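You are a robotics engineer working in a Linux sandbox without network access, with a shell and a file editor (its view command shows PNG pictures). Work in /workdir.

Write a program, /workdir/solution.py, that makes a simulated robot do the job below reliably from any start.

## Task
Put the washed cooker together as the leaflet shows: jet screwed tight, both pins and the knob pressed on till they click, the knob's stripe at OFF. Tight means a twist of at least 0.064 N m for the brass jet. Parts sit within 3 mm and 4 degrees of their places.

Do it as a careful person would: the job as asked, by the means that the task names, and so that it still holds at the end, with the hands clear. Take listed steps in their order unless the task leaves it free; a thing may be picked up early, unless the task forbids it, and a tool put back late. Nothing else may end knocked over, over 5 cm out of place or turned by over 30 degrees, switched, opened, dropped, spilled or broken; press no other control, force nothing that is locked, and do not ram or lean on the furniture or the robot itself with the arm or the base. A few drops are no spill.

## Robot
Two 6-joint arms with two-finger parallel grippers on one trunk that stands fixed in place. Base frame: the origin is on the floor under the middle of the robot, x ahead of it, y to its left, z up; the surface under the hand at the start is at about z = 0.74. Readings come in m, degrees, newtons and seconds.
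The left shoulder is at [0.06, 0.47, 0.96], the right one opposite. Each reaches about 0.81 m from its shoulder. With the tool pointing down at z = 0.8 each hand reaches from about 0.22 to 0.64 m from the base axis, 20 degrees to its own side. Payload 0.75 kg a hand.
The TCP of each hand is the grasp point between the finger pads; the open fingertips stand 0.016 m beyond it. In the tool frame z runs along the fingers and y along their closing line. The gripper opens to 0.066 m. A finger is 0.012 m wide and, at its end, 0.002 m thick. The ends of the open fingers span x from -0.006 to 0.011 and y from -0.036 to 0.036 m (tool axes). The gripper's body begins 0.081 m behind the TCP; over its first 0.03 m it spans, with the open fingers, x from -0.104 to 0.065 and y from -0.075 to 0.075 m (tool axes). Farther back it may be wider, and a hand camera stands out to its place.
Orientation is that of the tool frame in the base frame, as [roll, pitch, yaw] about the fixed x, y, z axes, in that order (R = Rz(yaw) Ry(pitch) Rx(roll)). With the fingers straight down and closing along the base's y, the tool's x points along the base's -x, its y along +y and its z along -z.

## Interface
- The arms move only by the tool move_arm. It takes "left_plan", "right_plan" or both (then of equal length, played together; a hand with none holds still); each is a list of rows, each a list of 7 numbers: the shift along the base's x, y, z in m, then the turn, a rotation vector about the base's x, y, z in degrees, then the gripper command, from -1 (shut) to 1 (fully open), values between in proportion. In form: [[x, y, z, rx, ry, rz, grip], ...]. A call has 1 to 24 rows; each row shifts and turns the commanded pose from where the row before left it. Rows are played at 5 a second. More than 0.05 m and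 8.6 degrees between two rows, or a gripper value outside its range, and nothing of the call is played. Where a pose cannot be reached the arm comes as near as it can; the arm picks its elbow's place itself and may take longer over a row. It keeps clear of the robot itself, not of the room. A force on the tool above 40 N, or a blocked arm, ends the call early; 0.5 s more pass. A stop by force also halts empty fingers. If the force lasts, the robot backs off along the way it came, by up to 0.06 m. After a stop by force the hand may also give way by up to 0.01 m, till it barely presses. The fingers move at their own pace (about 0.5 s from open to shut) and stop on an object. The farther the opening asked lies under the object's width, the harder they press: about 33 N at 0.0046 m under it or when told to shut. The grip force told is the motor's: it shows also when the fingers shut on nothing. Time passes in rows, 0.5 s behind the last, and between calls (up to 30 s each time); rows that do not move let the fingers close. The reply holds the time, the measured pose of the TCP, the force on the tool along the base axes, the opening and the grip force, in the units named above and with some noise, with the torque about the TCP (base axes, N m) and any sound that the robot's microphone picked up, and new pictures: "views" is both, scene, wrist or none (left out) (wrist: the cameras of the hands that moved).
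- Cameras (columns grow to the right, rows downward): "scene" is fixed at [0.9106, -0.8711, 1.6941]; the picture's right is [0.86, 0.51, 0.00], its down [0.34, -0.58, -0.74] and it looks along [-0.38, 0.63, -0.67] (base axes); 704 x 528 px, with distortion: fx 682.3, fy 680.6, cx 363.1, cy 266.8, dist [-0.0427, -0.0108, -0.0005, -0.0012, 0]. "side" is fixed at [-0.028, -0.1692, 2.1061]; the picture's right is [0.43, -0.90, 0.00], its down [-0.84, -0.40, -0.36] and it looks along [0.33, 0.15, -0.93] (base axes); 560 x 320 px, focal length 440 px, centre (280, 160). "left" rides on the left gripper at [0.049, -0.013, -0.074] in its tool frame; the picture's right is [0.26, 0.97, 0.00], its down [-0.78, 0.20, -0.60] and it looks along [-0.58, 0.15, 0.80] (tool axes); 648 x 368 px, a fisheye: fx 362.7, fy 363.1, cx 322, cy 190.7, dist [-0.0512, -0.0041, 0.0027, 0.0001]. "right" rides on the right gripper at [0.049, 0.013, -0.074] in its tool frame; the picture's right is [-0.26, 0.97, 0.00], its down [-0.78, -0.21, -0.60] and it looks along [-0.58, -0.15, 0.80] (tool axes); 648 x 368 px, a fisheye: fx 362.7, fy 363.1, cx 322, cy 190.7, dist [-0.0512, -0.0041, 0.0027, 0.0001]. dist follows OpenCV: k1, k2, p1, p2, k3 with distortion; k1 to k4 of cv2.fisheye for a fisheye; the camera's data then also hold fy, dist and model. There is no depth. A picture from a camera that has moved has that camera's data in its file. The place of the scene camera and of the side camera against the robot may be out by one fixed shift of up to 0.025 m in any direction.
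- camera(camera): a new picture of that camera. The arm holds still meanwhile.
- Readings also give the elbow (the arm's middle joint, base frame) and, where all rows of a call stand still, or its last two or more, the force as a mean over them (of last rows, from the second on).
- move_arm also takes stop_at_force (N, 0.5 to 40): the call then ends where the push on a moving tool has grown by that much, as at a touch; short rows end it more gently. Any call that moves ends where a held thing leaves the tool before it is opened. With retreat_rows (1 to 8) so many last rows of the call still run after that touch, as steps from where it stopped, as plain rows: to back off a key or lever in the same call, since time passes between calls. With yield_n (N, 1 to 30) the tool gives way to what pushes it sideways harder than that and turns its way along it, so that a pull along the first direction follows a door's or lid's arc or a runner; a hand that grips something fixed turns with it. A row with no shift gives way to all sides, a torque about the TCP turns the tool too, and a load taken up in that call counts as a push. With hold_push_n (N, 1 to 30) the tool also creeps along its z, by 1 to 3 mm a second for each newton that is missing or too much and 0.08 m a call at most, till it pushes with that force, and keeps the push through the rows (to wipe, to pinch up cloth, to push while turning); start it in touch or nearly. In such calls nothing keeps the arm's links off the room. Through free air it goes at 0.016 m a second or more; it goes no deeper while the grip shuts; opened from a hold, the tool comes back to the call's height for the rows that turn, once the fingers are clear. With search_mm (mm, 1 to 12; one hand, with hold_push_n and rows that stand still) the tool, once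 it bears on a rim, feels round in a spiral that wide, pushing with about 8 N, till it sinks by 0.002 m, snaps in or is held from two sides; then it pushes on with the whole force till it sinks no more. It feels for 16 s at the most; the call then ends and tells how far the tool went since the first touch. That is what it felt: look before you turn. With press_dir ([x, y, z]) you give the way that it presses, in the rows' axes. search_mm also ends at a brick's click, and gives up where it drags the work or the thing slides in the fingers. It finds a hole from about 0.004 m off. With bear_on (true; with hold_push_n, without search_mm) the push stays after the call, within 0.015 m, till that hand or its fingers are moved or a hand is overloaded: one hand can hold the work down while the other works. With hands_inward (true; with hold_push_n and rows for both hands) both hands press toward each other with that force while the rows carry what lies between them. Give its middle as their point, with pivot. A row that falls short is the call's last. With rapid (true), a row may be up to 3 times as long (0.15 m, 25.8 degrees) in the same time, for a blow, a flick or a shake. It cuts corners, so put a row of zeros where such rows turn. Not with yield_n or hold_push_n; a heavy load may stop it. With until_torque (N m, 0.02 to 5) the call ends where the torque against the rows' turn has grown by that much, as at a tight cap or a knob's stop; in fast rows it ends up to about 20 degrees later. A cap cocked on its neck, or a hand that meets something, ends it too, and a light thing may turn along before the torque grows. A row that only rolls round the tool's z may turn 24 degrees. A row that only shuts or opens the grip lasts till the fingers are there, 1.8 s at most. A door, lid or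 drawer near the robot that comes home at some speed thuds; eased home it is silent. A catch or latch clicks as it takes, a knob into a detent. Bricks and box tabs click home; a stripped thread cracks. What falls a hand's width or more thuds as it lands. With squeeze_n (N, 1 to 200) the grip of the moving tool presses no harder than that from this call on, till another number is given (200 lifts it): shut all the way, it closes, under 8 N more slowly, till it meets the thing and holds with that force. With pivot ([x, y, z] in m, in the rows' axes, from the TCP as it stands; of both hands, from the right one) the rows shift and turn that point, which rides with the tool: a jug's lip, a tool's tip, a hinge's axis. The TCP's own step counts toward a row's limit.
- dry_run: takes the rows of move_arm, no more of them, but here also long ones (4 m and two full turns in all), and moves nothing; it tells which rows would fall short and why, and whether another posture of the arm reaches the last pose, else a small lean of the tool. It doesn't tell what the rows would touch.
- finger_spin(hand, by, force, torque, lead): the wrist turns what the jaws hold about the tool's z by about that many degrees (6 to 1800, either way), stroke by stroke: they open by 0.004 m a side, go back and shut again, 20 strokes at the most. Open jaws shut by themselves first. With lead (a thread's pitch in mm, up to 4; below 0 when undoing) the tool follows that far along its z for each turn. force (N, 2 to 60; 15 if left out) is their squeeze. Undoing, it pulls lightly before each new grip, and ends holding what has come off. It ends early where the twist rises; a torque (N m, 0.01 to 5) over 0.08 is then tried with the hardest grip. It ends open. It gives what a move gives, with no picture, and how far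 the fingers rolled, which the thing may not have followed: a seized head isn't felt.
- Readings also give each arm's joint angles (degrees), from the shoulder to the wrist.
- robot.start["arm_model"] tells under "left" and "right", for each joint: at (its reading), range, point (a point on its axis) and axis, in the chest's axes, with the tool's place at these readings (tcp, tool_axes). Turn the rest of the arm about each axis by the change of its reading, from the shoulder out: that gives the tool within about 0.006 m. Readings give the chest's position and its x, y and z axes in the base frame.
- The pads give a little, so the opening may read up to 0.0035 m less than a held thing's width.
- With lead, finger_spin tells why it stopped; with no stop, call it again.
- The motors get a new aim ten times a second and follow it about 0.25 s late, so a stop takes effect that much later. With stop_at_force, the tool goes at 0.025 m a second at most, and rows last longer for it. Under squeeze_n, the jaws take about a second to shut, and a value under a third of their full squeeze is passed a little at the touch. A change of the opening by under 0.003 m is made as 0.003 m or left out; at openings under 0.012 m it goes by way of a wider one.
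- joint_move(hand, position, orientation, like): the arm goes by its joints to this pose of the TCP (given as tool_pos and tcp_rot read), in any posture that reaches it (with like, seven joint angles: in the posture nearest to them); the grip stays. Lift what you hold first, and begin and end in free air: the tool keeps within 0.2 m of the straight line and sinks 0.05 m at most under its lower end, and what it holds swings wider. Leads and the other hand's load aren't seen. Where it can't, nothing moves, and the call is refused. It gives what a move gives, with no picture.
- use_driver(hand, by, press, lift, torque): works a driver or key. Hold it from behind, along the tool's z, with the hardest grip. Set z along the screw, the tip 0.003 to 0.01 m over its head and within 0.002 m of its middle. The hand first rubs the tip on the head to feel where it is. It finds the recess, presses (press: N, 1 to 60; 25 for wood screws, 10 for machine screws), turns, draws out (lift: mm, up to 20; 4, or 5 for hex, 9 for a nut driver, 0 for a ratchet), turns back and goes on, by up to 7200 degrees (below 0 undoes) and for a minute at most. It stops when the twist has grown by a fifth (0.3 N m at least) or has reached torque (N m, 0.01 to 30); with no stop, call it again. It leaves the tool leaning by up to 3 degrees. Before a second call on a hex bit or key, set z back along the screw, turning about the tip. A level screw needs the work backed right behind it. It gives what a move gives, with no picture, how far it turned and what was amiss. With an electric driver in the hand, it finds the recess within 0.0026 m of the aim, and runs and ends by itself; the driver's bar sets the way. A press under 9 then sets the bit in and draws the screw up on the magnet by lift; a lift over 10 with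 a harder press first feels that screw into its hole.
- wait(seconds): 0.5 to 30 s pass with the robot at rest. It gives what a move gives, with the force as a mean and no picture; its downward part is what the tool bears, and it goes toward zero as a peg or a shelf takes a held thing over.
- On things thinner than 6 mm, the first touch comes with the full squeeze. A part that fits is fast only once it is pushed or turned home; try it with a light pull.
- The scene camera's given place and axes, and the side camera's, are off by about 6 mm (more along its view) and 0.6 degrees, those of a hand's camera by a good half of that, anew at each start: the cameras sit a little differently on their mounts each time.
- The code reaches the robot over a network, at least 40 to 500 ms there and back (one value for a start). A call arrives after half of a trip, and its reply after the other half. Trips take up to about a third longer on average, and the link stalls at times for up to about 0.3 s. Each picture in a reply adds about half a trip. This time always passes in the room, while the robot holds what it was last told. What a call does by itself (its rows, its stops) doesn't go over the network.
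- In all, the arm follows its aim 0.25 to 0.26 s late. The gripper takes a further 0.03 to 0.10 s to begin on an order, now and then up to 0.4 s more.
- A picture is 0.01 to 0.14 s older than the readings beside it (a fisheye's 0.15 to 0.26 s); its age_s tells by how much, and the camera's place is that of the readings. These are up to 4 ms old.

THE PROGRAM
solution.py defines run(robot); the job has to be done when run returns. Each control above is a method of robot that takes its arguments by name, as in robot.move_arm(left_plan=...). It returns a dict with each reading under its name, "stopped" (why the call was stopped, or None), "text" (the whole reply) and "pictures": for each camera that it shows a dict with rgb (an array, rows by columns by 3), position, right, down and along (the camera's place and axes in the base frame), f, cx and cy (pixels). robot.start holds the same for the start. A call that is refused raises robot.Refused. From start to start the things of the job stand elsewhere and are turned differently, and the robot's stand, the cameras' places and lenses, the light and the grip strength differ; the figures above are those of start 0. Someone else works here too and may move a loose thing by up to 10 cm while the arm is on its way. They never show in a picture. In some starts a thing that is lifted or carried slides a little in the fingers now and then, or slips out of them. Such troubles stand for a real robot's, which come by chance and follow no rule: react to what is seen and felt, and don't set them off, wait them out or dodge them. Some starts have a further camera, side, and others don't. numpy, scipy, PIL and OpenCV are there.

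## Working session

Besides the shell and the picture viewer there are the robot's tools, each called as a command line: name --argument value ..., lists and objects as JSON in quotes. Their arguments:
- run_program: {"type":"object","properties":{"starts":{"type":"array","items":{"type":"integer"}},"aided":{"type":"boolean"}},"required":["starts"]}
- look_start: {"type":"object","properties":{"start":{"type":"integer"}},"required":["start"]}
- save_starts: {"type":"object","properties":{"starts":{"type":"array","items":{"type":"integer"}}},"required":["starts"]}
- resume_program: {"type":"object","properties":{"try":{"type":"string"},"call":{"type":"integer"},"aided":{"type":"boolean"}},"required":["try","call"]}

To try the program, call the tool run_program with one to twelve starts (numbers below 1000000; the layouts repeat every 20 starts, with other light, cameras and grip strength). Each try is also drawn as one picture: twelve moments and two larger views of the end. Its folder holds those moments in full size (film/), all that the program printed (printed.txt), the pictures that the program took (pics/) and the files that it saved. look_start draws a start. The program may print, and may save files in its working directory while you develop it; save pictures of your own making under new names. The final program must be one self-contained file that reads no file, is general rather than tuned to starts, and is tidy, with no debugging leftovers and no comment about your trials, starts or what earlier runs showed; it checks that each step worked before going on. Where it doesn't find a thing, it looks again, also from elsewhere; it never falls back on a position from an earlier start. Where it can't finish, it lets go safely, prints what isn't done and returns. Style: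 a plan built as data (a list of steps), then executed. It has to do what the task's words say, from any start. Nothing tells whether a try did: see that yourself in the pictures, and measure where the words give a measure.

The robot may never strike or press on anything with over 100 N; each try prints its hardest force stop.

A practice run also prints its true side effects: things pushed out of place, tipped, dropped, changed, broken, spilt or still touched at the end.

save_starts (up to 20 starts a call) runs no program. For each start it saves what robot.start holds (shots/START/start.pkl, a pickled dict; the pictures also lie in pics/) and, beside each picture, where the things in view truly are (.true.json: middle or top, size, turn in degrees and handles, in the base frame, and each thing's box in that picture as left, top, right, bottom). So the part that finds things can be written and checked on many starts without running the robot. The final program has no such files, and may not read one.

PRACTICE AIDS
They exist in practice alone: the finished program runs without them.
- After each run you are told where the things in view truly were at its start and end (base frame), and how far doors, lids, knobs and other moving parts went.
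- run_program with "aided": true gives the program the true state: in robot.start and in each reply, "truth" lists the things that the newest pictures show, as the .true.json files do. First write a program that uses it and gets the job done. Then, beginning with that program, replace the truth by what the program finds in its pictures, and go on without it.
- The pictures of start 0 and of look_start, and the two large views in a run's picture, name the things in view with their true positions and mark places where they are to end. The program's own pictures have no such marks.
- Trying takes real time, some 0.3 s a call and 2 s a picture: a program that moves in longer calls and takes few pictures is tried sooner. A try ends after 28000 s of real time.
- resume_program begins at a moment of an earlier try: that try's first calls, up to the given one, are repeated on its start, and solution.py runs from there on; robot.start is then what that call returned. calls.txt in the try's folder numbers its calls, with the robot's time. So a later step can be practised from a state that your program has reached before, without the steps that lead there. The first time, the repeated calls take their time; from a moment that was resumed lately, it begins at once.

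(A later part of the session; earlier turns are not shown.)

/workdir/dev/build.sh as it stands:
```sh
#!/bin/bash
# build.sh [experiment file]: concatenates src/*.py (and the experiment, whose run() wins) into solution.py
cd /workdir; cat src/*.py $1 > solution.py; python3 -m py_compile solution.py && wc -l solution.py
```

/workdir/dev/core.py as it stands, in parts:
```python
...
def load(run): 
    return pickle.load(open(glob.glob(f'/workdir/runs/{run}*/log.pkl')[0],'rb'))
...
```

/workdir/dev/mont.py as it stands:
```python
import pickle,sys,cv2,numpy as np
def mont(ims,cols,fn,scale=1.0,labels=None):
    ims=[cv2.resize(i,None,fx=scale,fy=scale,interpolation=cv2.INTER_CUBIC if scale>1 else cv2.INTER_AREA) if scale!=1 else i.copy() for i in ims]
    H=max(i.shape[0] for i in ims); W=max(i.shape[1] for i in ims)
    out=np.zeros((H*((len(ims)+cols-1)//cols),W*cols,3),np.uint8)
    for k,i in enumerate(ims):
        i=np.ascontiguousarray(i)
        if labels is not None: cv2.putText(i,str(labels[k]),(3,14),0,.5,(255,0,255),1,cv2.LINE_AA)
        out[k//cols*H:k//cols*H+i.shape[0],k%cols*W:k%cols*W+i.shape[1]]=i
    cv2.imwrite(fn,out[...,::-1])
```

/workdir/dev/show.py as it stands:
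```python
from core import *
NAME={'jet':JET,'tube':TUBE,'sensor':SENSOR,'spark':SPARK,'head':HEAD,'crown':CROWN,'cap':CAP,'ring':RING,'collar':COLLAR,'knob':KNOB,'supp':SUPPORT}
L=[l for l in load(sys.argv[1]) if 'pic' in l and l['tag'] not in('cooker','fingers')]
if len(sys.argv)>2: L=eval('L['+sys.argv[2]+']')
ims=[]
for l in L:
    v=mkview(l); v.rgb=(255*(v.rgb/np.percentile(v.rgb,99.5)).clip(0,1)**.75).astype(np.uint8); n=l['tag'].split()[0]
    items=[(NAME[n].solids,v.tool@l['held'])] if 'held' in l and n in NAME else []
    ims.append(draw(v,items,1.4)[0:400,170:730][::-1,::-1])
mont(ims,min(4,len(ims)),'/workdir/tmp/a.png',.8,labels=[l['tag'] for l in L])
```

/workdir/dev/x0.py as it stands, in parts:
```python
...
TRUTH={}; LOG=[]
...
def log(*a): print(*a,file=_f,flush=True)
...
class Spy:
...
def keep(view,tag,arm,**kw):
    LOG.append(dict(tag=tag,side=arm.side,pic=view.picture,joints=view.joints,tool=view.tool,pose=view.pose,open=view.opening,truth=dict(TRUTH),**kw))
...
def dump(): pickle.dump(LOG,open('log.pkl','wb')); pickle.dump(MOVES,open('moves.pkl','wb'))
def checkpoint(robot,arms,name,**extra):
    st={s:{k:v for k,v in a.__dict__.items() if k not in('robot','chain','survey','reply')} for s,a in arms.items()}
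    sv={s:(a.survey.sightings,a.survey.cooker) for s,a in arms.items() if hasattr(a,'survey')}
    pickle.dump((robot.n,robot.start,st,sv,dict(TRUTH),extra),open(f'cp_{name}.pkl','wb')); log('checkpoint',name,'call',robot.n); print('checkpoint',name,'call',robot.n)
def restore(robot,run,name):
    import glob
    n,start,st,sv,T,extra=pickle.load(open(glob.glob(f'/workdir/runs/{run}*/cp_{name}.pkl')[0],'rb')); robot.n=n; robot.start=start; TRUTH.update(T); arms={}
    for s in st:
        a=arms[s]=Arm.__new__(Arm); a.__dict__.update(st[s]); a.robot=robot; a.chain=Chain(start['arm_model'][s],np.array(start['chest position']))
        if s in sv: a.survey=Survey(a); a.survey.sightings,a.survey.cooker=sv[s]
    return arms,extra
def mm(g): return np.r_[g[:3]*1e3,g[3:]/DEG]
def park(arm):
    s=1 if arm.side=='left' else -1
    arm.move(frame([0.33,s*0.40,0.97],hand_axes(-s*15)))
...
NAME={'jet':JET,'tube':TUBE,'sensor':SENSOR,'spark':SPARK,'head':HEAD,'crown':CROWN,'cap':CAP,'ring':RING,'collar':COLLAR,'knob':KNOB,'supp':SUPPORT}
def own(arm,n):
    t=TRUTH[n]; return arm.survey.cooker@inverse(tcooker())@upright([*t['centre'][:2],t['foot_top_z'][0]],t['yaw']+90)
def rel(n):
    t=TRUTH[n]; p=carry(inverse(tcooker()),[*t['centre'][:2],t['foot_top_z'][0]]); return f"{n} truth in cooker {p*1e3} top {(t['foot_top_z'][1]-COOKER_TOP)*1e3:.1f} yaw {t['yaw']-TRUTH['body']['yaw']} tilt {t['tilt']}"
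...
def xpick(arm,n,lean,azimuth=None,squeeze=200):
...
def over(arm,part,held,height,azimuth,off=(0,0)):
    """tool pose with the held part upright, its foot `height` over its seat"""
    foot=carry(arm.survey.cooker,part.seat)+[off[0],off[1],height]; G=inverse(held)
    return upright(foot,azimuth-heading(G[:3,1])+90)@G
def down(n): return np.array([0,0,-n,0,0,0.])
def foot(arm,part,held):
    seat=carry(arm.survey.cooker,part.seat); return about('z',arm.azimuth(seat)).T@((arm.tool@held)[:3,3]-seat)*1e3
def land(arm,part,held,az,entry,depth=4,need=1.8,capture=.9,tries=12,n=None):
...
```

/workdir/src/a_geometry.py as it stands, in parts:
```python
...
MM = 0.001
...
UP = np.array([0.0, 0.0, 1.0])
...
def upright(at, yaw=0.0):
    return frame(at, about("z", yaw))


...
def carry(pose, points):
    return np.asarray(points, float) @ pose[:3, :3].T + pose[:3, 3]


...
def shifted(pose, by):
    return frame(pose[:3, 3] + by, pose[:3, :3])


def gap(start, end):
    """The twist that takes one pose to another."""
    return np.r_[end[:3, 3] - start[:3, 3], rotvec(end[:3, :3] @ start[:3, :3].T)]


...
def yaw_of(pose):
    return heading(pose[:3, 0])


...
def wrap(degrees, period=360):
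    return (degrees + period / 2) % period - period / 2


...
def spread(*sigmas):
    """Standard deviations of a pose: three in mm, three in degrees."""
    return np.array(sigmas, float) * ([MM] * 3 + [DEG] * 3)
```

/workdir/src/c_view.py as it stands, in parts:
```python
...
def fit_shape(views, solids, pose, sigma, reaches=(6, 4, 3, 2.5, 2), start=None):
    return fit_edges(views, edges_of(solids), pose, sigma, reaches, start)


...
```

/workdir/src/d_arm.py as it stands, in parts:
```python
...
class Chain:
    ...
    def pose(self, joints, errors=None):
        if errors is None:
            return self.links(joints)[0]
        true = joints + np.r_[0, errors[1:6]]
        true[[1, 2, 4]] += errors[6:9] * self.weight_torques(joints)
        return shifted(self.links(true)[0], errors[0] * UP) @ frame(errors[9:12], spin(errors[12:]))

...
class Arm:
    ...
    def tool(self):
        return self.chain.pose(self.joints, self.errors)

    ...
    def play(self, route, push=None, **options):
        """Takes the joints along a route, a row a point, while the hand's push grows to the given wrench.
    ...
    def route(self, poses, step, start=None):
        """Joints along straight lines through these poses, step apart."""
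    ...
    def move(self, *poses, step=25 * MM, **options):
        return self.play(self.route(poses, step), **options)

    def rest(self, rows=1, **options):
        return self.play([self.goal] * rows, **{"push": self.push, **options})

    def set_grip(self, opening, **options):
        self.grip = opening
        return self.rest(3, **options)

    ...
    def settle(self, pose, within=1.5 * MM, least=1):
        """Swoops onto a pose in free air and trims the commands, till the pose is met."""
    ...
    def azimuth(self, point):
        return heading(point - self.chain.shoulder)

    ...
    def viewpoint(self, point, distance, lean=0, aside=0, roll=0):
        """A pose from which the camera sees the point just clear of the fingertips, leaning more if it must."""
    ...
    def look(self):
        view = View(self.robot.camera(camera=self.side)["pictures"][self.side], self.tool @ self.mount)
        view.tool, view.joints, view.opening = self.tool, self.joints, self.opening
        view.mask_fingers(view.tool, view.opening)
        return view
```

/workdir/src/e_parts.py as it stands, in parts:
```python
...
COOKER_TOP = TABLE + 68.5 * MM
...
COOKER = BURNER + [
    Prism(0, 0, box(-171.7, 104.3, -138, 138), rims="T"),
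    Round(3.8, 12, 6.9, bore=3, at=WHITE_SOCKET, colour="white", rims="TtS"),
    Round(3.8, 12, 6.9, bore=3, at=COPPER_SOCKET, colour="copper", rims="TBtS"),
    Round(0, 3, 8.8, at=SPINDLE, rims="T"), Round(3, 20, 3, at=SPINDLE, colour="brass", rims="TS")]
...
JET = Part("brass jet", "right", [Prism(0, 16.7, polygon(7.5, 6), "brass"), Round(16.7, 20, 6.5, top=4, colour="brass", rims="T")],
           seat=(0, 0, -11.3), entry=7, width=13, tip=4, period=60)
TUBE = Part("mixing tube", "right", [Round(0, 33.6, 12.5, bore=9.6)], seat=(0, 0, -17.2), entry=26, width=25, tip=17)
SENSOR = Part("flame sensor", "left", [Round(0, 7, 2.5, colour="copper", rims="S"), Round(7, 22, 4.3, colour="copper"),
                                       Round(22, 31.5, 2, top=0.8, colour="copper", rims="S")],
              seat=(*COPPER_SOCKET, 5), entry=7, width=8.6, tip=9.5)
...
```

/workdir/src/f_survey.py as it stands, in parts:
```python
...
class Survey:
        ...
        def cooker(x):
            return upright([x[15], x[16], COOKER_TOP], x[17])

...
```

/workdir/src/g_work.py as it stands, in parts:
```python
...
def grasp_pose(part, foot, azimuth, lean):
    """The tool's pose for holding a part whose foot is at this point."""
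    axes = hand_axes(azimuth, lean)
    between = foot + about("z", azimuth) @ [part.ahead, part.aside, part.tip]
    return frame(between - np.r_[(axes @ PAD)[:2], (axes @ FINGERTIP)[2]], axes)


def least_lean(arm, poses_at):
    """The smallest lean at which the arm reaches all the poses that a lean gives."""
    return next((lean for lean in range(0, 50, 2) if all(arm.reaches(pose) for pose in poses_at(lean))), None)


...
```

```bash
cd /workdir; cat runs/020_start0/log.txt | head -100; ls runs/020_start0; cat dev/core.py; tail -5 runs/020_start0/calls.txt | cut -c1-400
```

```text
0 112 back [ 1.8 -1.5  0.4] open [14.  13.9 14. ] T [ 3. 10.] [9.5, 9.5] turned -59.0 [0.803, 0.823] miss [ 0.8  0.   0.6  0.8  0.1 -0. ]
1 116 back [ 2.  -1.9  0. ] open [14.1 14.  14. ] T [1. 8.] [9.6, 9.1] turned -61.0 [0.803, 0.823] miss [ 0.9 -0.  -0.3  0.4 -0.  -0. ]
2 120 back [ 1.5 -0.4  0.1] open [14.  13.9 13.9] T [ 8. 12.] [8.4, 8.9] turned -62.0 [0.802, 0.822] miss [ 1.8  0.3  0.9  0.8 -0.3 -0.1]
3 124 back [ 1.4 -1.4 -0.1] open [14. 14. 14.] T [9. 5.] [8.8, 9.2] turned -61.0 [0.802, 0.822] miss [ 0.8 -0.2 -0.9  0.5 -0.2  0. ]
4 128 back [ 0.7 -1.1  1.7] open [14. 14. 14.] T [5. 7.] [9.2, 9.1] turned -59.0 [0.802, 0.822] miss [ 1.1  0.   1.1  0.5 -0.2 -0.1]
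5 132 back [ 1.4 -1.7  0.6] open [14. 14. 14.] T [5. 8.] [9.3, 9.4] turned -61.0 [0.802, 0.822] miss [ 0.9  0.1  0.5  0.5  0.1 -0.1]
6 136 back [ 1.3 -1.4  1. ] open [14. 14. 14.] T [ 5. 10.] [8.4, 8.8] turned -62.0 [0.802, 0.822] miss [ 0.9  0.1  0.   0.5  0.  -0.2]
7 140 back [ 1.7 -1.9  0.1] open [13.9 13.9 13.9] T [5. 9.] [8.9, 9.1] turned -58.0 [0.802, 0.822] miss [ 1.4  0.3  1.   0.7 -0.1 -0.1]
8 144 back [-0.3 -0.7  0.8] open [14. 14. 14.] T [ 6. 14.] [8.9, 8.5] turned -62.0 [0.801, 0.821] miss [ 0.8  0.1  0.4  0.6 -0.1 -0. ]
9 148 back [ 0.7 -1.2  0.5] open [14. 14. 14.] T [ 4. 11.] [9.1, 9.3] turned -60.0 [0.801, 0.821] miss [ 1.   0.1  0.   0.5 -0.1 -0. ]
10 152 back [ 1.3 -0.6 -0.2] open [13.9 13.9 13.9] T [ 0. 11.] [8.4, 8.5] turned -58.0 [0.801, 0.821] miss [ 1.9  0.4  0.3  0.9 -0.4  0.1]
11 156 back [ 0.8 -1.1  0.2] open [14. 14. 14.] T [4. 8.] [9.3, 9.7] turned -63.0 [0.801, 0.821] miss [ 1.   0.1 -0.4  0.4 -0.1 -0. ]
checkpoint tight call 158
squeeze 6 0.014 9.0 121.0
     24 14.1 [-9. 16. 12.] 115.0 [ 0.1  0.  -0.1]
     18 14.1 [-9. 16.  7.] 110.0 [-0.1  0.1  0.3]
     12 14.1 [-6. 16.  8.] 104.0 [ 0.1  0.  -0.2]
     6 14.1 [-12.  13.   7.] 99.0 [0.2 0.4 0. ]
     0 14.1 [6. 3. 6.] 93.0 [ 0.3  0.1 -0.3]
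     -6 14.1 [11. -5.  4.] 87.0 [ 0.5 -0.  -0.2]
     -12 14.1 [ 7. -1.  9.] 80.0 [ 0.5 -0.1 -0.3]
     -18 14.1 [2. 0. 6.] 75.0 [ 0.3 -0.  -0.2]
     -24 14.1 [7. 3. 6.] 69.0 [ 0.3 -0.2 -0.4]
     -30 14.1 [ 8.  2. 13.] 63.0 [ 0.6 -0.1 -0. ]
squeeze 10 0.014 9.2 62.0
     24 14.1 [-5. 20. 12.] 55.0 [ 0.   0.1 -0.1]
     18 14.1 [-5. 17.  9.] 50.0 [-0.1  0.2 -0.1]
     12 14.0 [-9. 14. 10.] 44.0 [ 0.4  0.1 -0.2]
     6 14.0 [-9. 13. 11.] 38.0 [ 0.4  0.2 -0.2]
     0 14.0 [-8. 16.  4.] 32.0 [ 0.5 -0.2 -0.2]
     -6 14.1 [ 8. -7. 10.] 27.0 [ 0.6 -0.  -0.1]
     -12 14.0 [10. -3.  6.] 21.0 [ 0.5 -0.1 -0.2]
     -18 14.0 [ 7. -1.  6.] 15.0 [ 0.5 -0.1 -0.3]
     -24 14.0 [11.  0.  7.] 9.0 [ 0.4 -0.2 -0.1]
     -30 14.0 [13. -2.  8.] 3.0 [ 0.7  0.  -0.1]
squeeze 15 0.0136 13.0 2.0
     24 13.4 [-7. 20. 13.] 0.0 [ 0.1  0.1 -0. ]
     18 13.4 [-6. 19.  7.] -4.0 [ 0.1  0.1 -0.1]
     12 13.4 [-5. 23.  3.] -8.0 [ 0.2 -0.2 -0. ]
     6 13.4 [-7. 16.  8.] -13.0 [ 0.5 -0.  -0.2]
     0 13.4 [-1. 14.  7.] -18.0 [ 0.5 -0.  -0.1]
     -6 12.5 [ 17. -17.   5.] -19.0 [ 0.7 -0.2 -0.1]
     -12 12.3 [15. -8.  7.] -25.0 [ 0.7 -0.2 -0.2]
     -18 12.3 [14. -4. 12.] -31.0 [ 0.7 -0.2 -0. ]
     -24 12.3 [12. -4. 10.] -37.0 [ 1.  -0.4  0.1]
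     -30 12.3 [ 7. -1. 10.] -43.0 [ 0.9 -0.4  0.1]
squeeze 22 0.0139 19.1 -42.0
     24 13.9 [-8. 14.  9.] -46.0 [-0.  -0.1  0.1]
     18 13.9 [-13.  13.   9.] -48.0 [ 0.2  0.1 -0. ]
     12 13.4 [-17.  16.   7.] -52.0 [-0.1  0.3  0. ]
     6 13.4 [-15.  12.  11.] -57.0 [0.4 0.1 0.1]
     0 13.4 [ 4. -8.  8.] -63.0 [ 0.3 -0.1 -0.1]
     -6 13.4 [  0. -11.   8.] -69.0 [ 0.6 -0.2 -0.2]
     -12 13.3 [  6. -14.   2.] -74.0 [ 0.4 -0.1 -0.1]
     -18 13.3 [ 3. -5. 10.] -80.0 [ 0.5 -0.4 -0. ]
     -24 13.3 [  2. -11.  10.] -86.0 [ 0.6 -0.1  0.2]
     -30 13.3 [ 0.  1. 10.] -92.0 [ 0.4 -0.3 -0. ]
squeeze 33 0.0133 32.3 -93.0
     24 13.2 [-7. 11. 12.] -98.0 [-0.   0.1  0.3]
     18 13.2 [-10.  18.  10.] -104.0 [-0.   0.1  0.2]
     12 13.2 [-14.  15.   9.] -110.0 [0.1 0.2 0.2]
     6 13.2 [-17.  15.   7.] -116.0 [ 0.1 -0.1 -0.1]
     0 13.2 [-22.  16.   2.] -122.0 [ 0.1 -0.1 -0.2]
     -6 13.2 [ 3. -8. 12.] -128.0 [ 0.2 -0.3 -0.1]
     -12 13.2 [ 1. -7. 14.] -134.0 [ 0.4 -0.3 -0.2]
     -18 13.2 [ -3. -12.   8.] -140.0 [ 0.4 -0.4 -0.1]
     -24 13.2 [-7. -2.  9.] -146.0 [ 0.4 -0.3  0. ]
     -30 13.0 [-1. -6. 13.] -152.0 [ 0.2 -0.1  0.2]
calls.txt
cp_tight.pkl
film
film.png
log.pkl
log.txt
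moves.pkl
pics
printed.txt
solution.py
import glob,sys,pickle
sys.path.insert(0,'/workdir/dev')
for _f in sorted(glob.glob('/workdir/src/*.py')): exec(compile(open(_f).read(),_f,'exec'))
from mont import mont
from lay import truth,short
np.set_printoptions(suppress=True,linewidth=200,precision=2)
def dots(im,px,k,col=(255,0,0),r=.7):
    for p in px:
        if np.all(abs(p)<2000): cv2.circle(im,tuple(int(a) for a in ((p+.5)*k-.5)*16),int(16*r),col,-1,cv2.LINE_AA,4)
def draw(view,items,k=2,crop=None):
    im=cv2.resize(view.rgb,None,fx=k,fy=k,interpolation=cv2.INTER_CUBIC)
    for (solids,pose),col in zip(items,[(255,0,0),(0,255,0),(0,0,255),(255,0,255),(0,255,255)]*5):
        P=carry(pose,edges_of(solids)(view,pose)[0]); dots(im,view.project(P[view.sees(P)]),k,col)
    if crop is not None:
        c=(view.project(crop[0])*k).astype(int); h=int(crop[1]*k); im=np.pad(im,((h,h),(h,h),(0,0)))
        c=np.clip(c,0,[im.shape[1]-2*h,im.shape[0]-2*h]); im=im[c[1]:c[1]+2*h,c[0]:c[0]+2*h]
    return im
def told(pic): return frame(pic['position'],squared_up([pic[k] for k in ("right", "down", "along")]).T)
def true_cooker(t):
    P=upright([t['centre'][0],t['centre'][1],COOKER_TOP],t['yaw']+90); return P@frame([24.7*MM,0,0])
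class FakeArm:
    def __init__(s,side,start=0):
        d=pickle.load(open(f'/workdir/shots/{start%20}/start.pkl','rb')); s.side=side
        s.chain=Chain(d['arm_model'][side],np.array(d['chest position'])); s.errors=np.zeros(15)
def load(run): 
    return pickle.load(open(glob.glob(f'/workdir/runs/{run}*/log.pkl')[0],'rb'))
def mkview(l,pose=None,tool=None):
    v=View(l['pic'],l['pose'] if pose is None else pose); v.tool=l['tool'] if tool is None else tool; v.joints=l['joints']; v.opening=l['open']; v.mask_fingers(v.tool,v.opening); return v
219 340.9 s move_arm
220 342.0 s move_arm
221 342.9 s move_arm
222 343.8 s move_arm
223 345.3 s move_arm
```

View /workdir/start0/pics/000_scene.png

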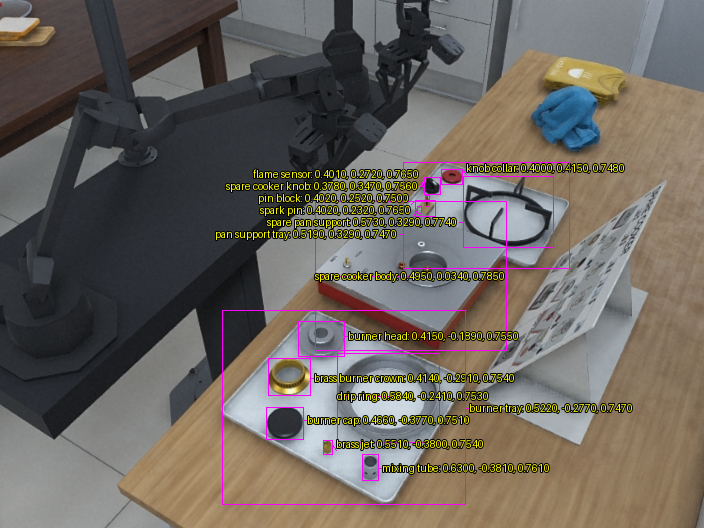

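```bash
cd /workdir/dev; cat > x1.py <<'EOF'

def run(robot):
    robot=Spy(robot)
    try:
        arms,X=restore(robot,'020','tight'); arm=arms['right']; lean=X['lean']
        seat=carry(arm.survey.cooker,JET.seat); az=arm.azimuth(seat)
        g=grasp_pose(JET,np.zeros(3),az,lean); axis=X['axis'][:3,3]-g[:3,3]
        def at(a): return grasp_pose(JET,axis,az+a,lean)
        stuck=0
        for k in range(40):
            arm.grip=24*MM; arm.play([arm.goal]*2+arm.route([at(a) for a in np.linspace(-30,30,10)[1:]],25*MM)); y0=TRUTH['jet']['yaw']; m=mm(gap(at(30),arm.tool))[:3]
            if stuck==1: checkpoint(robot,arms,'tight',lean=lean,axis=axis)
            sq=[10,10,10,15,22,33,33][stuck]
            arm.grip=0; arm.rest(5,squeeze_n=sq); o=[arm.opening]; T=[]; Y=[]; R=[]
            for a in ((30,0) if not stuck else range(30,-30,-6)):
                arm.move(*[at(a-b) for b in ((6,12,18,24,30) if not stuck else (6,))]); o.append(arm.opening); T.append(arm.torque[2]*100); Y.append(wrap(TRUTH['jet']['yaw']-y0)); R.append(mm(gap(arm.chain.pose(arm.goal,arm.errors),arm.tool))[5])
            log(k,robot.n,'sq',sq,'back',m,'open',np.array(o)*1e3,'T',np.round(T),'turned',Y,'lag',np.array(R),TRUTH['jet']['foot_top_z'],TRUTH['jet']['centre'][2])
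            if Y[-1]>-40 or stuck: stuck+=1; log(arm.reply['text'])
            if stuck==7: break
        arm.set_grip(24*MM); keep(arm.look(),'tight',arm)
    finally: dump()
EOF
cat x0.py x1.py > /tmp/x.py; ./build.sh /tmp/x.py
```

```text
940 solution.py
```

resume_program --try "020_start0" --call 158 --aided true

```text
start 0: the program ran to its end; ended at 414 s after 98 calls; force stops 0; side effects: hob jet is still touched; picture: runs/021_start0/film.png
truly, at the start (base frame, m): spare cooker body middle [0.495, 0.034, 0.785], turned -93.0 degrees; mixing tube middle [0.63, -0.381, 0.761], turned -91.0 degrees; burner head middle [0.415, -0.189, 0.755], turned -91.0 degrees; brass burner crown middle [0.414, -0.291, 0.754], turned -91.0 degrees; burner cap middle [0.466, -0.377, 0.751], turned -91.0 degrees; drip ring middle [0.584, -0.241, 0.753], turned -91.0 degrees; spare pan support middle [0.573, 0.329, 0.774], turned -89.0 degrees; knob collar middle [0.4, 0.415, 0.748], turned -89.0 degrees; brass jet middle [0.551, -0.38, 0.754], turned 89.0 degrees; spare cooker knob middle [0.378, 0.347, 0.756], turned -121.0 degrees; spark pin middle [0.402, 0.232, 0.765], turned 91.0 degrees; flame sensor middle [0.401, 0.272, 0.765], turned 91.0 degrees; pin block middle [0.402, 0.252, 0.75], turned -89.0 degrees; pan support tray middle [0.519, 0.329, 0.747], turned -89.0 degrees; burner tray middle [0.522, -0.277, 0.747], turned -91.0 degrees
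truly, at the end (base frame, m): spare cooker body middle [0.491, 0.03, 0.785], turned -94.0 degrees; mixing tube middle [0.631, -0.381, 0.761], turned -91.0 degrees; burner head middle [0.415, -0.189, 0.755], turned -91.0 degrees; brass burner crown middle [0.414, -0.291, 0.754], turned -91.0 degrees; burner cap middle [0.466, -0.377, 0.751], turned -91.0 degrees; drip ring middle [0.584, -0.241, 0.753], turned -91.0 degrees; spare pan support middle [0.573, 0.329, 0.774], turned -89.0 degrees; knob collar middle [0.4, 0.415, 0.748], turned -89.0 degrees; brass jet middle [0.516, 0.028, 0.81], turned 171.0 degrees; spare cooker knob middle [0.378, 0.347, 0.756], turned -121.0 degrees; pin block middle [0.402, 0.252, 0.75], turned -89.0 degrees; cooker leaflet middle [0.81, 0.049, 0.873], turned -92.0 degrees; pan support tray middle [0.519, 0.329, 0.747], turned -89.0 degrees; burner tray middle [0.522, -0.277, 0.747], turned -91.0 degrees
checkpoint tight call 183
```

```bash
cd /workdir; cat runs/021_start0/log.txt | cut -c1-900
```

```text
0 162 sq 10 back [ 1.5 -1.4 -0.4] open [14. 14. 14.] T [6. 9.] turned [-31.0, -60.0] lag [-0. -0.] [0.801, 0.821] 0.811
1 166 sq 10 back [ 2.5 -1.1  0.9] open [13.7 13.7 12.6] T [0. 9.] turned [-27.0, -48.0] lag [-0.2 -0.2] [0.801, 0.821] 0.811
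2 170 sq 10 back [ 1.7 -1.9  0.3] open [14.3 13.9 13.9] T [ 0. 13.] turned [-18.0, -42.0] lag [-0.1  0.1] [0.801, 0.821] 0.811
3 174 sq 10 back [ 2.1 -1.8  0.1] open [13.9 13.7 13.9] T [6. 8.] turned [-37.0, -65.0] lag [-0.2  0. ] [0.8, 0.82] 0.81
4 178 sq 10 back [ 1.1 -0.8 -0.2] open [14.  13.9 13.9] T [ 3. 11.] turned [-28.0, -57.0] lag [-0.3  0. ] [0.8, 0.82] 0.81
5 182 sq 10 back [ 1.1 -0.6  0.4] open [13.9 14.  14. ] T [ 6. 15.] turned [-26.0, -27.0] lag [-0.1 -0.1] [0.8, 0.82] 0.81
t: 321.8
left_tool_pos: [0.3273, 0.4194, 0.9694]
left_tcp_rot: [175.1, -1.5, 168.0]
left_contact_force: [0.4, 0.0, -0.4]
left_torque: [-0.03, 0.0, 0.02]
left_opening: 0.0657
left_finger_force: 0.0
left_joint angles: [14.3, -12.4, 0.0, 121.4, -5.1, 72.9, 3.8]
left_elbow: [0.0541, 0.4711, 1.2659]
right_tool_pos: [0.5226, 0.0345, 0.8223]
right_tcp_rot: [-174.2, 41.1, -158.9]
right_contact_force: [-5.2, -10.4, 0.5]
right_torque: [0.05, 0.02, 0.15]
right_opening: 0.014
right_finger_force: 8.9
right_joint angles: [55.0, 61.5, 0.0, 43.8, -37.0, 48.2, 54.7]
right_elbow: [0.227, -0.231, 1.0509]
right joints allow a turn about the tool's z of: [120.0, -230.0]
chest position: [0.0001, -0.0, 0.9602]
chest axes: [[1.0, 0.0, 0.0], [0.0, 1.0, 0.0], [0.0, 0.0, 1.0]]
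checkpoint tight call 183
6 194 sq 10 back [ 1.3 -1.5  0.5] open [13.7 12.6 12.5 12.5 12.7 13.  13.4 13.9 14.  14.  13.9] T [-1. 13. 18. 12. 12. 13.  5.  8.  8.  9.] turned [0.0, -1.0, -5.0, -8.0, -10.0, -11.0, -11.0, -11.0, -11.0, -11.0] lag [-0.3 -0.   0.1  0.1  0.2 -0.3 -0.2 -0.1 -0.1 -0.1] [0.8, 0.82] 0.81
t: 337.5
left_tool_pos: [0.3273, 0.4194, 0.9694]
left_tcp_rot: [175.1, -1.5, 168.0]
left_contact_force: [0.7, -0.3, -0.5]
left_torque: [-0.04, -0.02, 0.0]
left_opening: 0.0657
left_finger_force: 0.0
left_joint angles: [14.3, -12.4, 0.0, 121.4, -5.1, 72.9, 3.8]
left_elbow: [0.0541, 0.4711, 1.2659]
right_tool_pos: [0.5224, 0.0343, 0.8242]
right_tcp_rot: [-174.3, 41.3, -158.9]
right_contact_force: [-7.0, -13.2, 2.7]
right_torque: [0.04, 0.05, 0.09]
right_opening: 0.0139
right_finger_force: 11.0
right_joint angles: [55.0, 61.0, 0.0, 44.4, -37.1, 47.9, 54.8]
right_elbow: [0.227, -0.231, 1.0529]
right joints allow a turn about the tool's z of: [120.0, -230.0]
chest position: [0.0001, -0.0, 0.9602]
chest axes: [[1.0, 0.0, 0.0], [0.0, 1.0, 0.0], [0.0, 0.0, 1.0]]
7 206 sq 10 back [ 2.  -1.9  0.3] open [13.9 13.9 13.9 12.9 12.7 13.  13.4 13.9 14.  14.  13.9] T [10.  9.  4.  7.  6. 14. 10.  9. 11. 10.] turned [0.0, 0.0, 0.0, 0.0, 0.0, 0.0, 0.0, 0.0, 0.0, 0.0] lag [ 0.   0.  -0.  -0.1  0.1 -0.2 -0.3 -0.5 -0.1  0.1] [0.8, 0.82] 0.81
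t: 352.9
left_tool_pos: [0.3273, 0.4194, 0.9694]
left_tcp_rot: [175.1, -1.5, 168.0]
left_contact_force: [0.8, 1.0, -0.2]
left_torque: [0.0, 0.0, 0.0]
left_opening: 0.0657
left_finger_force: 0.0
left_joint angles: [14.3, -12.4, 0.0, 121.4, -5.1, 72.9, 3.8]
left_elbow: [0.0541, 0.4711, 1.2659]
right_tool_pos: [0.5228, 0.0342, 0.8237]
right_tcp_rot: [-174.3, 41.4, -158.7]
right_contact_force: [-5.5, -10.8, 1.1]
right_torque: [0.06, 0.03, 0.1]
right_opening: 0.0139
right_finger_force: 9.6
right_joint angles: [54.9, 61.0, 0.0, 44.5, -37.2, 47.6, 54.7]
right_elbow: [0.227, -0.2319, 1.0528]
right joints allow a turn about the tool's z of: [120.0, -230.0]
chest position: [0.0002, -0.0, 0.9602]
chest axes: [[1.0, 0.0, -0.0001], [0.0, 1.0, 0.0], [0.0001, 0.0, 1.0]]
8 218 sq 15 back [ 1.3 -1.4 -0.2] open [13.9 13.9 13.6 12.6 12.5 12.6 13.2 13.3 13.6 13.9 13.9] T [ 5.  8.  7. 14. 14. 16. 18. 13. 17. 11.] turned [0.0, 0.0, 0.0, 0.0, -2.0, -3.0, -5.0, -5.0, -5.0, -5.0] lag [ 0.   0.1 -0.1  0.   0.2  0.1  0.2 -0.1 -0.1 -0.2] [0.8, 0.82] 0.81
t: 367.8
left_tool_pos: [0.3273, 0.4194, 0.9694]
left_tcp_rot: [175.1, -1.5, 168.0]
left_contact_force: [0.4, -0.3, -0.2]
left_torque: [0.01, 0.0, -0.02]
left_opening: 0.0657
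left_finger_force: 0.0
left_joint angles: [14.3, -12.4, 0.0, 121.4, -5.1, 72.9, 3.8]
left_elbow: [0.0541, 0.4711, 1.2659]
right_tool_pos: [0.523, 0.0338, 0.8235]
right_tcp_rot: [-174.3, 41.4, -159.0]
right_contact_force: [-5.1, -10.4, 2.1]
right_torque: [0.0, -0.02, 0.11]
right_opening: 0.0139
right_finger_force: 17.2
right_joint angles: [54.9, 61.0, 0.0, 44.6, -37.4, 47.7, 55.1]
right_elbow: [0.2269, -0.2319, 1.0529]
right joints allow a turn about the tool's z of: [120.0, -230.0]
chest position: [0.0002, -0.0, 0.9602]
chest axes: [[1.0, 0.0, -0.0001], [0.0, 1.0, 0.0], [0.0001, 0.0, 1.0]]
9 230 sq 22 back [-0.1 -1.4  0.1] open [13.7 13.6 13.4 13.2 12.2 12.3 12.7 13.2 13.4 13.7 13.7] T [ 8. 14. 10.  4. 21. 21. 14. 14. 14.  9.] turned [0.0, 0.0, 0.0, 0.0, 0.0, 0.0, 0.0, 0.0, 0.0, 0.0] lag [-0.  -0.  -0.1 -0.5  0.   0.   0.1 -0.3 -0.2  0.1] [0.8, 0.82] 0.81
t: 383.7
left_tool_pos: [0.3273, 0.4194, 0.9694]
left_tcp_rot: [175.1, -1.5, 168.0]
left_contact_force: [0.1, 0.1, -0.4]
left_torque: [-0.02, 0.02, 0.0]
left_opening: 0.0657
left_finger_force: 0.0
left_joint angles: [14.3, -12.4, 0.0, 121.4, -5.1, 72.9, 3.8]
left_elbow: [0.0541, 0.4711, 1.2659]
right_tool_pos: [0.5235, 0.0338, 0.8235]
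right_tcp_rot: [-174.0, 41.3, -158.6]
right_contact_force: [-6.1, -11.5, 1.5]
right_torque: [0.05, 0.03, 0.09]
right_opening: 0.0137
right_finger_force: 20.9
right_joint angles: [54.9, 61.2, 0.0, 44.3, -37.2, 47.9, 54.6]
right_elbow: [0.2281, -0.2311, 1.0529]
right joints allow a turn about the tool's z of: [120.0, -230.0]
chest position: [0.0002, -0.0, 0.9602]
chest axes: [[1.0, 0.0, -0.0001], [0.0, 1.0, 0.0], [0.0001, 0.0, 1.0]]
10 242 sq 33 back [ 1.  -0.7  0.2] open [13.4 13.3 13.2 12.  11.9 12.  12.5 12.7 12.7 12.5 11.9] T [12. 12. -1. 16. 28. 28. 32. 26.  7.  7.] turned [0.0, 0.0, 3.0, 2.0, 0.0, -1.0, -1.0, -1.0, -1.0, -1.0] lag [-0.1 -0.1 -0.4 -0.2  0.2  0.1 -0.1  0.2 -0.1 -0. ] [0.8, 0.82] 0.81
t: 397.9
left_tool_pos: [0.3273, 0.4194, 0.9694]
left_tcp_rot: [175.1, -1.5, 168.0]
left_contact_force: [0.1, 0.2, 0.5]
left_torque: [-0.03, 0.01, 0.02]
left_opening: 0.0657
left_finger_force: 0.1
left_joint angles: [14.3, -12.4, 0.0, 121.4, -5.1, 72.9, 3.8]
left_elbow: [0.0541, 0.4711, 1.2659]
right_tool_pos: [0.5267, 0.0332, 0.8229]
right_tcp_rot: [-174.4, 41.6, -158.9]
right_contact_force: [-3.2, -8.4, -0.5]
right_torque: [0.16, -0.07, 0.07]
right_opening: 0.0119
right_finger_force: 32.7
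right_joint angles: [54.6, 61.4, 0.0, 44.1, -37.3, 47.4, 54.7]
right_elbow: [0.229, -0.232, 1.0508]
right joints allow a turn about the tool's z of: [120.0, -230.0]
chest position: [0.0002, 0.0001, 0.9602]
chest axes: [[1.0, 0.0, -0.0002], [0.0, 1.0, -0.0001], [0.0002, 0.0001, 1.0]]
11 254 sq 33 back [ 1.5 -0.4 -0.3] open [13.3 13.2 12.2 11.6 11.8 11.8 12.  12.  11.8 11.6 11.3] T [ 3. -4.  5. 15. 18. 31. 29. 11. 17. 13.] turned [0.0, 2.0, 2.0, 2.0, 0.0, 0.0, 0.0, 0.0, 0.0, 0.0] lag [ 0.2 -0.  -0.   0.1 -0.1  0.1  0.2 -0.  -0.3 -0.1] [0.8, 0.82] 0.81
t: 412.1
left_tool_pos: [0.3273, 0.4194, 0.9694]
left_tcp_rot: [175.1, -1.5, 168.0]
left_contact_force: [-0.8, -0.1, -0.3]
left_torque: [0.03, -0.02, 0.01]
left_opening: 0.0657
left_finger_force: 0.1
left_joint angles: [14.3, -12.4, 0.0, 121.4, -5.1, 72.9, 3.8]
left_elbow: [0.0541, 0.4711, 1.2659]
right_tool_pos: [0.5264, 0.0317, 0.8218]
right_tcp_rot: [-174.5, 41.7, -159.0]
right_contact_force: [-2.3, -8.1, -1.3]
right_torque: [0.12, -0.12, 0.13]
right_opening: 0.0113
right_finger_force: 33.3
right_joint angles: [54.5, 61.0, 0.0, 45.0, -37.7, 46.8, 55.3]
right_elbow: [0.229, -0.2329, 1.0529]
right joints allow a turn about the tool's z of: [120.0, -230.0]
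chest position: [0.0003, 0.0001, 0.9602]
chest axes: [[1.0, 0.0, -0.0002], [0.0, 1.0, -0.0001], [0.0002, 0.0001, 1.0]]
```

```bash
cd /workdir/dev; python3 - <<'EOF'
import pickle
n,start,st,sv,T,extra=pickle.load(open('/workdir/runs/021_start0/cp_tight.pkl','rb'))
for k in ('jet','body','knob','spark','tube'): print(T[k])
print([k for k in start])
EOF
ls /workdir/tmp | head -50
```

```text
{'name': 'brass jet', 'centre': [0.52, 0.033, 0.81], 'size': [0.015, 0.015, 0.02], 'yaw': -172.0, 'tilt': 0, 'foot_top_z': [0.8, 0.82]}
{'name': 'spare cooker body', 'centre': [0.495, 0.034, 0.785], 'size': [0.276, 0.294, 0.09], 'yaw': -93.0, 'tilt': 0, 'foot_top_z': [0.74, 0.829]}
{'name': 'spare cooker knob', 'centre': [0.378, 0.347, 0.756], 'size': [0.038, 0.038, 0.025], 'yaw': -121.0, 'tilt': 0, 'foot_top_z': [0.744, 0.769]}
{'name': 'spark pin', 'centre': [0.402, 0.232, 0.765], 'size': [0.01, 0.01, 0.032], 'yaw': 91.0, 'tilt': 0, 'foot_top_z': [0.749, 0.781]}
{'name': 'mixing tube', 'centre': [0.631, -0.381, 0.761], 'size': [0.025, 0.025, 0.034], 'yaw': -91.0, 'tilt': 0, 'foot_top_z': [0.744, 0.778]}
['stopped', 'text', 't', 'left_tool_pos', 'left_tcp_rot', 'left_contact_force', 'left_torque', 'left_opening', 'left_finger_force', 'left_joint angles', 'left_elbow', 'right_tool_pos', 'right_tcp_rot', 'right_contact_force', 'right_torque', 'right_opening', 'right_finger_force', 'right_joint angles', 'right_elbow', 'chest position', 'chest axes', 'truth', 'pictures', 'arm_model']
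a.png
b.png
ba.pkl
ba2.pkl
c.png
layouts.txt
sheet_left.png
sheet_right.png
sheet_scene.png
```

```bash
cd /workdir/dev; cat >> x0.py <<'EOF'
def xlean(arm,n,extra=0):
    part=NAME[n]; seat=carry(arm.survey.cooker,part.seat); P=own(arm,n)[:3,3]
    return least_lean(arm,lambda l:[grasp_pose(part,p,arm.azimuth(p),l) for p in (seat,P,seat+.05*UP)])
def xhover(arm,n,held,az=None,clear=12):
    part=NAME[n]; seat=carry(arm.survey.cooker,part.seat); az=arm.azimuth(seat) if az is None else az
    H=over(arm,part,held,part.entry+clear*MM,az); up=max(0,COOKER_TOP+.05-(H@held)[2,3])
    arm.move(shifted(H,UP*up)); arm.move(H,step=10*MM); arm.rest(); v=arm.look(); keep(v,n+' hover',arm,held=held)
    f4=fit_shape([v],part.solids,arm.tool@held,spread(1,1,1,2,2,2 if part.period else 0)); log(n,'held',mm(gap(arm.tool@held,f4.pose)),round(f4.share,2),'truth',mm(gap(arm.tool@held,own(arm,n)))[:3],TRUTH[n]['tilt'])
    v.blockers=[(part.solids,arm.tool@held)]
    fit=fit_shape([v],COOKER,arm.survey.cooker,spread(4,4,1,.3,.3,1),(8,6,4,3,2,2)); log('cooker refit',mm(gap(arm.survey.cooker,fit.pose)),int(fit.matched),round(fit.share,2))
    if fit.share>.4: arm.survey.cooker=upright([*fit.pose[:2,3],COOKER_TOP],yaw_of(fit.pose))
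    return az
def xlower(arm,n,held,az,heights,o=(0,0)):
    part=NAME[n]
    for h in heights:
        arm.move(over(arm,part,held,h*MM,az,o),step=1.5*MM); log('   h',h,'foot',foot(arm,part,held),'F',arm.force,rel(n),round(arm.opening*1e3,1))
def xrelease(arm,n):
    part=NAME[n]; arm.set_grip(min(66*MM,part.width+14*MM)); log('released',rel(n)); arm.move(shifted(arm.tool,UP*.05),step=8*MM); arm.rest(); keep(arm.look(),n+' done',arm); log('left',rel(n),TRUTH['body']['centre'])
def resight(arm):
    arm.move(shifted(arm.tool,UP*max(0,.9-arm.tool[2,3]))); arm.move(arm.viewpoint(arm.survey.cooker[:3,3],.22)); arm.rest(); v=arm.look()
    fit=fit_shape([v],COOKER,arm.survey.cooker,spread(6,6,1,.3,.3,2),(12,10,8,6,4,3,2,2)); log('cooker resight',mm(gap(arm.survey.cooker,fit.pose)),int(fit.matched),round(fit.share,2))
    arm.survey.cooker=upright([*fit.pose[:2,3],COOKER_TOP],yaw_of(fit.pose))
def heard(arm):
    return [l for l in arm.reply['text'].split('\n') if not l.startswith(('left','right','chest','t:'))]
EOF
cat > x1.py <<'EOF'

def run(robot):
    robot=Spy(robot)
    try:
        arms,X=restore(robot,'021','tight'); arm=arms['right']
        n='tube'; lean=xlean(arm,n); log(n,'lean',lean)
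        held=xpick(arm,n,lean); az=xhover(arm,n,held); checkpoint(robot,arms,'tube',held=held,az=az)
        arm.settle(over(arm,TUBE,held,32*MM,az),.9*MM,2)
        xlower(arm,n,held,az,(28,24,20,16,12,9,6,3,0,-2,-4)); xrelease(arm,n)
        arm.move(shifted(arm.tool,UP*.05)); park(arm); arm=arms['left']; resight(arm)
        n='sensor'; lean=xlean(arm,n); log(n,'lean',lean)
        held=xpick(arm,n,lean); az=xhover(arm,n,held); checkpoint(robot,arms,'sensor',held=held,az=az)
        ok=land(arm,SENSOR,held,az,7,n=n,tries=8); log('landed',ok); checkpoint(robot,arms,'sensor_in',held=held,az=az)
        if ok:
            for f in (3,6,9,12,15,18,21,24,27):
                arm.move(over(arm,SENSOR,held,1*MM,az),push=down(f)); log('  push',f,'foot',foot(arm,SENSOR,held),'F',arm.force,rel(n),heard(arm),round(arm.opening*1e3,1))
            arm.rest(2,push=down(0)); xrelease(arm,n)
    finally: dump()
EOF
cat x0.py x1.py > /tmp/x.py; ./build.sh /tmp/x.py
```

```text
961 solution.py
```

resume_program --try "021_start0" --call 183 --aided true

```text
start 0: the program ran to its end; ended at 466 s after 86 calls; force stops 0; side effects: none; picture: runs/022_start0/film.png
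truly, at the start (base frame, m): spare cooker body middle [0.495, 0.034, 0.785], turned -93.0 degrees; mixing tube middle [0.63, -0.381, 0.761], turned -91.0 degrees; burner head middle [0.415, -0.189, 0.755], turned -91.0 degrees; brass burner crown middle [0.414, -0.291, 0.754], turned -91.0 degrees; burner cap middle [0.466, -0.377, 0.751], turned -91.0 degrees; drip ring middle [0.584, -0.241, 0.753], turned -91.0 degrees; spare pan support middle [0.573, 0.329, 0.774], turned -89.0 degrees; knob collar middle [0.4, 0.415, 0.748], turned -89.0 degrees; brass jet middle [0.551, -0.38, 0.754], turned 89.0 degrees; spare cooker knob middle [0.378, 0.347, 0.756], turned -121.0 degrees; spark pin middle [0.402, 0.232, 0.765], turned 91.0 degrees; flame sensor middle [0.401, 0.272, 0.765], turned 91.0 degrees; pin block middle [0.402, 0.252, 0.75], turned -89.0 degrees; pan support tray middle [0.519, 0.329, 0.747], turned -89.0 degrees; burner tray middle [0.522, -0.277, 0.747], turned -91.0 degrees
truly, at the end (base frame, m): spare cooker body middle [0.495, 0.034, 0.785], turned -93.0 degrees; mixing tube middle [0.52, 0.033, 0.809], turned -55.0 degrees; burner head middle [0.415, -0.189, 0.755], turned -91.0 degrees; brass burner crown middle [0.414, -0.291, 0.754], turned -91.0 degrees; burner cap middle [0.466, -0.377, 0.751], turned -91.0 degrees; drip ring middle [0.584, -0.241, 0.753], turned -91.0 degrees; spare pan support middle [0.573, 0.329, 0.774], turned -89.0 degrees; knob collar middle [0.4, 0.415, 0.748], turned -89.0 degrees; brass jet middle [0.52, 0.033, 0.81], turned -172.0 degrees; spare cooker knob middle [0.378, 0.347, 0.756], turned -121.0 degrees; flame sensor middle [0.48, -0.001, 0.831], turned 85.0 degrees; pin block middle [0.4,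 0.252, 0.75], turned -90.0 degrees; burner tray middle [0.522, -0.277, 0.747], turned -91.0 degrees; cooker leaflet middle [0.81, 0.049, 0.873], turned -92.0 degrees; pan support tray middle [0.519, 0.329, 0.747], turned -89.0 degrees
checkpoint tube call 204
checkpoint sensor call 248
checkpoint sensor_in call 255
```

```bash
cd /workdir; cat runs/022_start0/log.txt | cut -c1-300; python3 dev/show.py 022
```

```text
tube lean 34
tube look1 [ 0.9 -1.1 -0.1  0.1  0.2  0. ] 0.57
  [191] hover miss [ 0.1 -0.1 -0.4 -0.2  0.  -0.2] F [-8.5 -1.2  2.3] T [-6. 11. -4.] open 46.9 0.0
tube look2 [ 0.  -1.2  1.5  0.3  0.4  0. ] 0.56
  [193] down miss [ 0.6 -0.5  0.5 -0.   0.2 -0.2] F [-3.2 -0.4  2.2] T [-4. 14.  0.] open 46.9 0.1
tube look3 [-0.5 -0.1  0.6 -0.2  0.5 -0. ] 0.59
  [196] closed miss [ 2.  -1.3  0.8 -0.1 -0.2 -0.4] F [-2.7 -1.2  3.5] T [-4.  9. -1.] open 23.4 33.1
  [199] lifted miss [-1.3 -1.1 -2.  -0.1  0.4  0.2] F [-1.8  0.6 -4.2] T [  3. -11.  -3.] open 23.5 33.1
tube held [ 0.6 -0.2  0.1 -0.5  0.9  0. ] 0.8 truth [ 0.5  0.7 -1.2] 0
tube held [ 0.6  0.2 -0.  -1.2  0.5 -0. ] 0.78 truth [-0.  -0.2  1.1] 1
cooker refit [-0.2 -0.4  0.2 -0.2 -0.1 -0.2] 111 0.51
checkpoint tube call 204
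   h 28 foot [ 2.  -0.4 30.3] F [1.6 2.6 2.2] tube truth in cooker [ 1.3  1.4 13.5] top 48.5 yaw 40.0 tilt 1 23.4
   h 24 foot [ 2.6 -0.5 25.9] F [0.4 2.2 2.3] tube truth in cooker [1.3 1.4 9.5] top 44.5 yaw 40.0 tilt 1 23.4
   h 20 foot [ 2.4 -0.7 22.9] F [2.  2.6 2. ] tube truth in cooker [1.3 1.4 6.5] top 41.5 yaw 40.0 tilt 1 23.4
   h 16 foot [ 1.1 -1.  16.7] F [-3.8 -3.8  1.5] tube truth in cooker [1.3 0.4 0.5] top 34.5 yaw 40.0 tilt 1 23.4
   h 12 foot [ 2.3 -1.1 15.2] F [1.2 1.7 3.4] tube truth in cooker [ 2.3  1.4 -1.5] top 33.5 yaw 40.0 tilt 1 23.4
   h 9 foot [ 2.3 -1.3 11.6] F [-0.2 -1.1  2.9] tube truth in cooker [ 2.3  0.4 -4.5] top 29.5 yaw 40.0 tilt 1 23.4
   h 6 foot [ 2.5 -1.   8.8] F [0.2 0.5 2.6] tube truth in cooker [ 2.3  1.4 -7.5] top 27.5 yaw 40.0 tilt 1 23.4
   h 3 foot [ 2.6 -1.   7.1] F [-2.5 -2.6  4.2] tube truth in cooker [ 2.3  1.4 -8.5] top 25.5 yaw 39.0 tilt 1 23.4
   h 0 foot [ 2.9 -1.   6.7] F [-3.1 -3.3  5.5] tube truth in cooker [ 2.3  1.4 -9.5] top 25.5 yaw 39.0 tilt 0 23.4
   h -2 foot [ 3.1 -0.9  6. ] F [0.5 1.4 7. ] tube truth in cooker [  2.3   1.4 -10.5] top 24.5 yaw 38.0 tilt 2 23.4
   h -4 foot [ 3.5 -0.7  4.6] F [-0.8  0.4  5.7] tube truth in cooker [  1.3   1.4 -12.5] top 23.5 yaw 37.0 tilt 4 23.2
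released tube truth in cooker [  0.3   0.3 -16.5] top 17.5 yaw 38.0 tilt 0
left tube truth in cooker [  0.3   0.3 -16.5] top 17.5 yaw 38.0 tilt 0 [0.495, 0.034, 0.785]
cooker resight [ 0.3  0.  -0.4  0.  -0.2 -0.1] 242 0.55
sensor lean 20
sensor look1 [ 1.5 -0.4 -0.   0.   0.  -0. ] 0.84
  [235] hover miss [ 0.   0.2 -0.1  0.   0.1  0. ] F [-3.1  3.2  2.4] T [ 5.  9. -1.] open 30.7 0.0
sensor look2 [ 1.6 -0.2  0.1  0.1 -0.   0. ] 0.77
  [237] down miss [-0.6 -0.3 -0.8  0.   0.2 -0.2] F [0.6 0.  2.6] T [12. 15.  7.] open 30.7 0.0
sensor look3 [-0.6  0.6  1.   0.   0.   0. ] 0.78
  [240] closed miss [-0.3 -0.2 -0.9  0.3  0.  -0.7] F [-0.3  1.6  4.5] T [ 6.  9. -1.] open 7.6 33.0
  [243] lifted miss [-1.4 -0.5 -1.3  0.2  0.2 -0.2] F [ 1.   0.3 -4.3] T [-7. -6. -6.] open 7.6 32.9
sensor held [ 0.3  0.1  0.4 -0.7 -0.2 -0. ] 0.72 truth [-0.3  0.8 -0.6] 0
sensor held [ 0.2  0.2  0.4 -0.   0.3  0. ] 0.79 truth [0.4 0.5 2. ] 0
cooker refit [-0.9  0.2 -0.9  0.1  0.  -0.1] 165 0.44
checkpoint sensor call 248
  [254] settled miss [-0.5  0.2 -0.9  0.1 -0.2  0.2] F [-7.7 10.   0.7] T [ 6.  5. -5.] open 7.6 33.2
  try 0 aim [0. 0.] foot [-1.1  0.1  5.1] sensor truth in cooker [-38.9 -34.8  10.5] top 44.5 yaw 177.0 tilt 9
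landed True
checkpoint sensor_in call 255
  push 3 foot [-1.3  0.1  3.4] F [-0.5  1.3  8.3] sensor truth in cooker [-38.9 -34.8   9.5] top 42.5 yaw 177.0 tilt 9 [] 7.6
  call 257 {'heard': 'snap'}
  push 6 foot [-0.9 -0.1  0.7] F [-5.7  8.   7.5] sensor truth in cooker [-38.8 -35.8   6.5] top 39.5 yaw 177.0 tilt 8 ['heard: snap'] 7.6
  push 9 foot [-1.1  0.1 -0. ] F [ 4.2 -3.9 11.2] sensor truth in cooker [-37.8 -35.7   5.5] top 39.5 yaw 177.0 tilt 8 [] 7.6
  push 12 foot [-1.1  0.1  0. ] F [ 0.2  1.8 12.3] sensor truth in cooker [-37.8 -35.7   5.5] top 39.5 yaw 178.0 tilt 8 [] 7.6
  push 15 foot [-1.2  0.1  0. ] F [ 2.1  0.3 14.2] sensor truth in cooker [-37.8 -35.7   5.5] top 39.5 yaw 178.0 tilt 8 [] 7.6
  push 18 foot [-1.2  0.1  0. ] F [ 0.2  3.2 14.7] sensor truth in cooker [-37.8 -35.7   5.5] top 39.5 yaw 178.0 tilt 8 [] 7.6
  push 21 foot [-1.3  0.2 -0.2] F [ 7.6 -5.7 18.8] sensor truth in cooker [-37.8 -35.7   5.5] top 39.5 yaw 178.0 tilt 8 [] 7.6
  push 24 foot [-1.3  0.2 -0. ] F [ 7.9 -4.4 21.3] sensor truth in cooker [-37.8 -35.7   5.5] top 39.5 yaw 178.0 tilt 8 [] 7.6
  push 27 foot [-1.4  0.2 -0. ] F [ 4.3 -0.2 22.3] sensor truth in cooker [-37.8 -35.7   5.5] top 39.5 yaw 178.0 tilt 8 [] 7.6
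released sensor truth in cooker [-37.8 -35.7   5.5] top 39.5 yaw 178.0 tilt 8
left sensor truth in cooker [-37.8 -35.7   5.5] top 39.5 yaw 178.0 tilt 8 [0.495, 0.034, 0.785]
```

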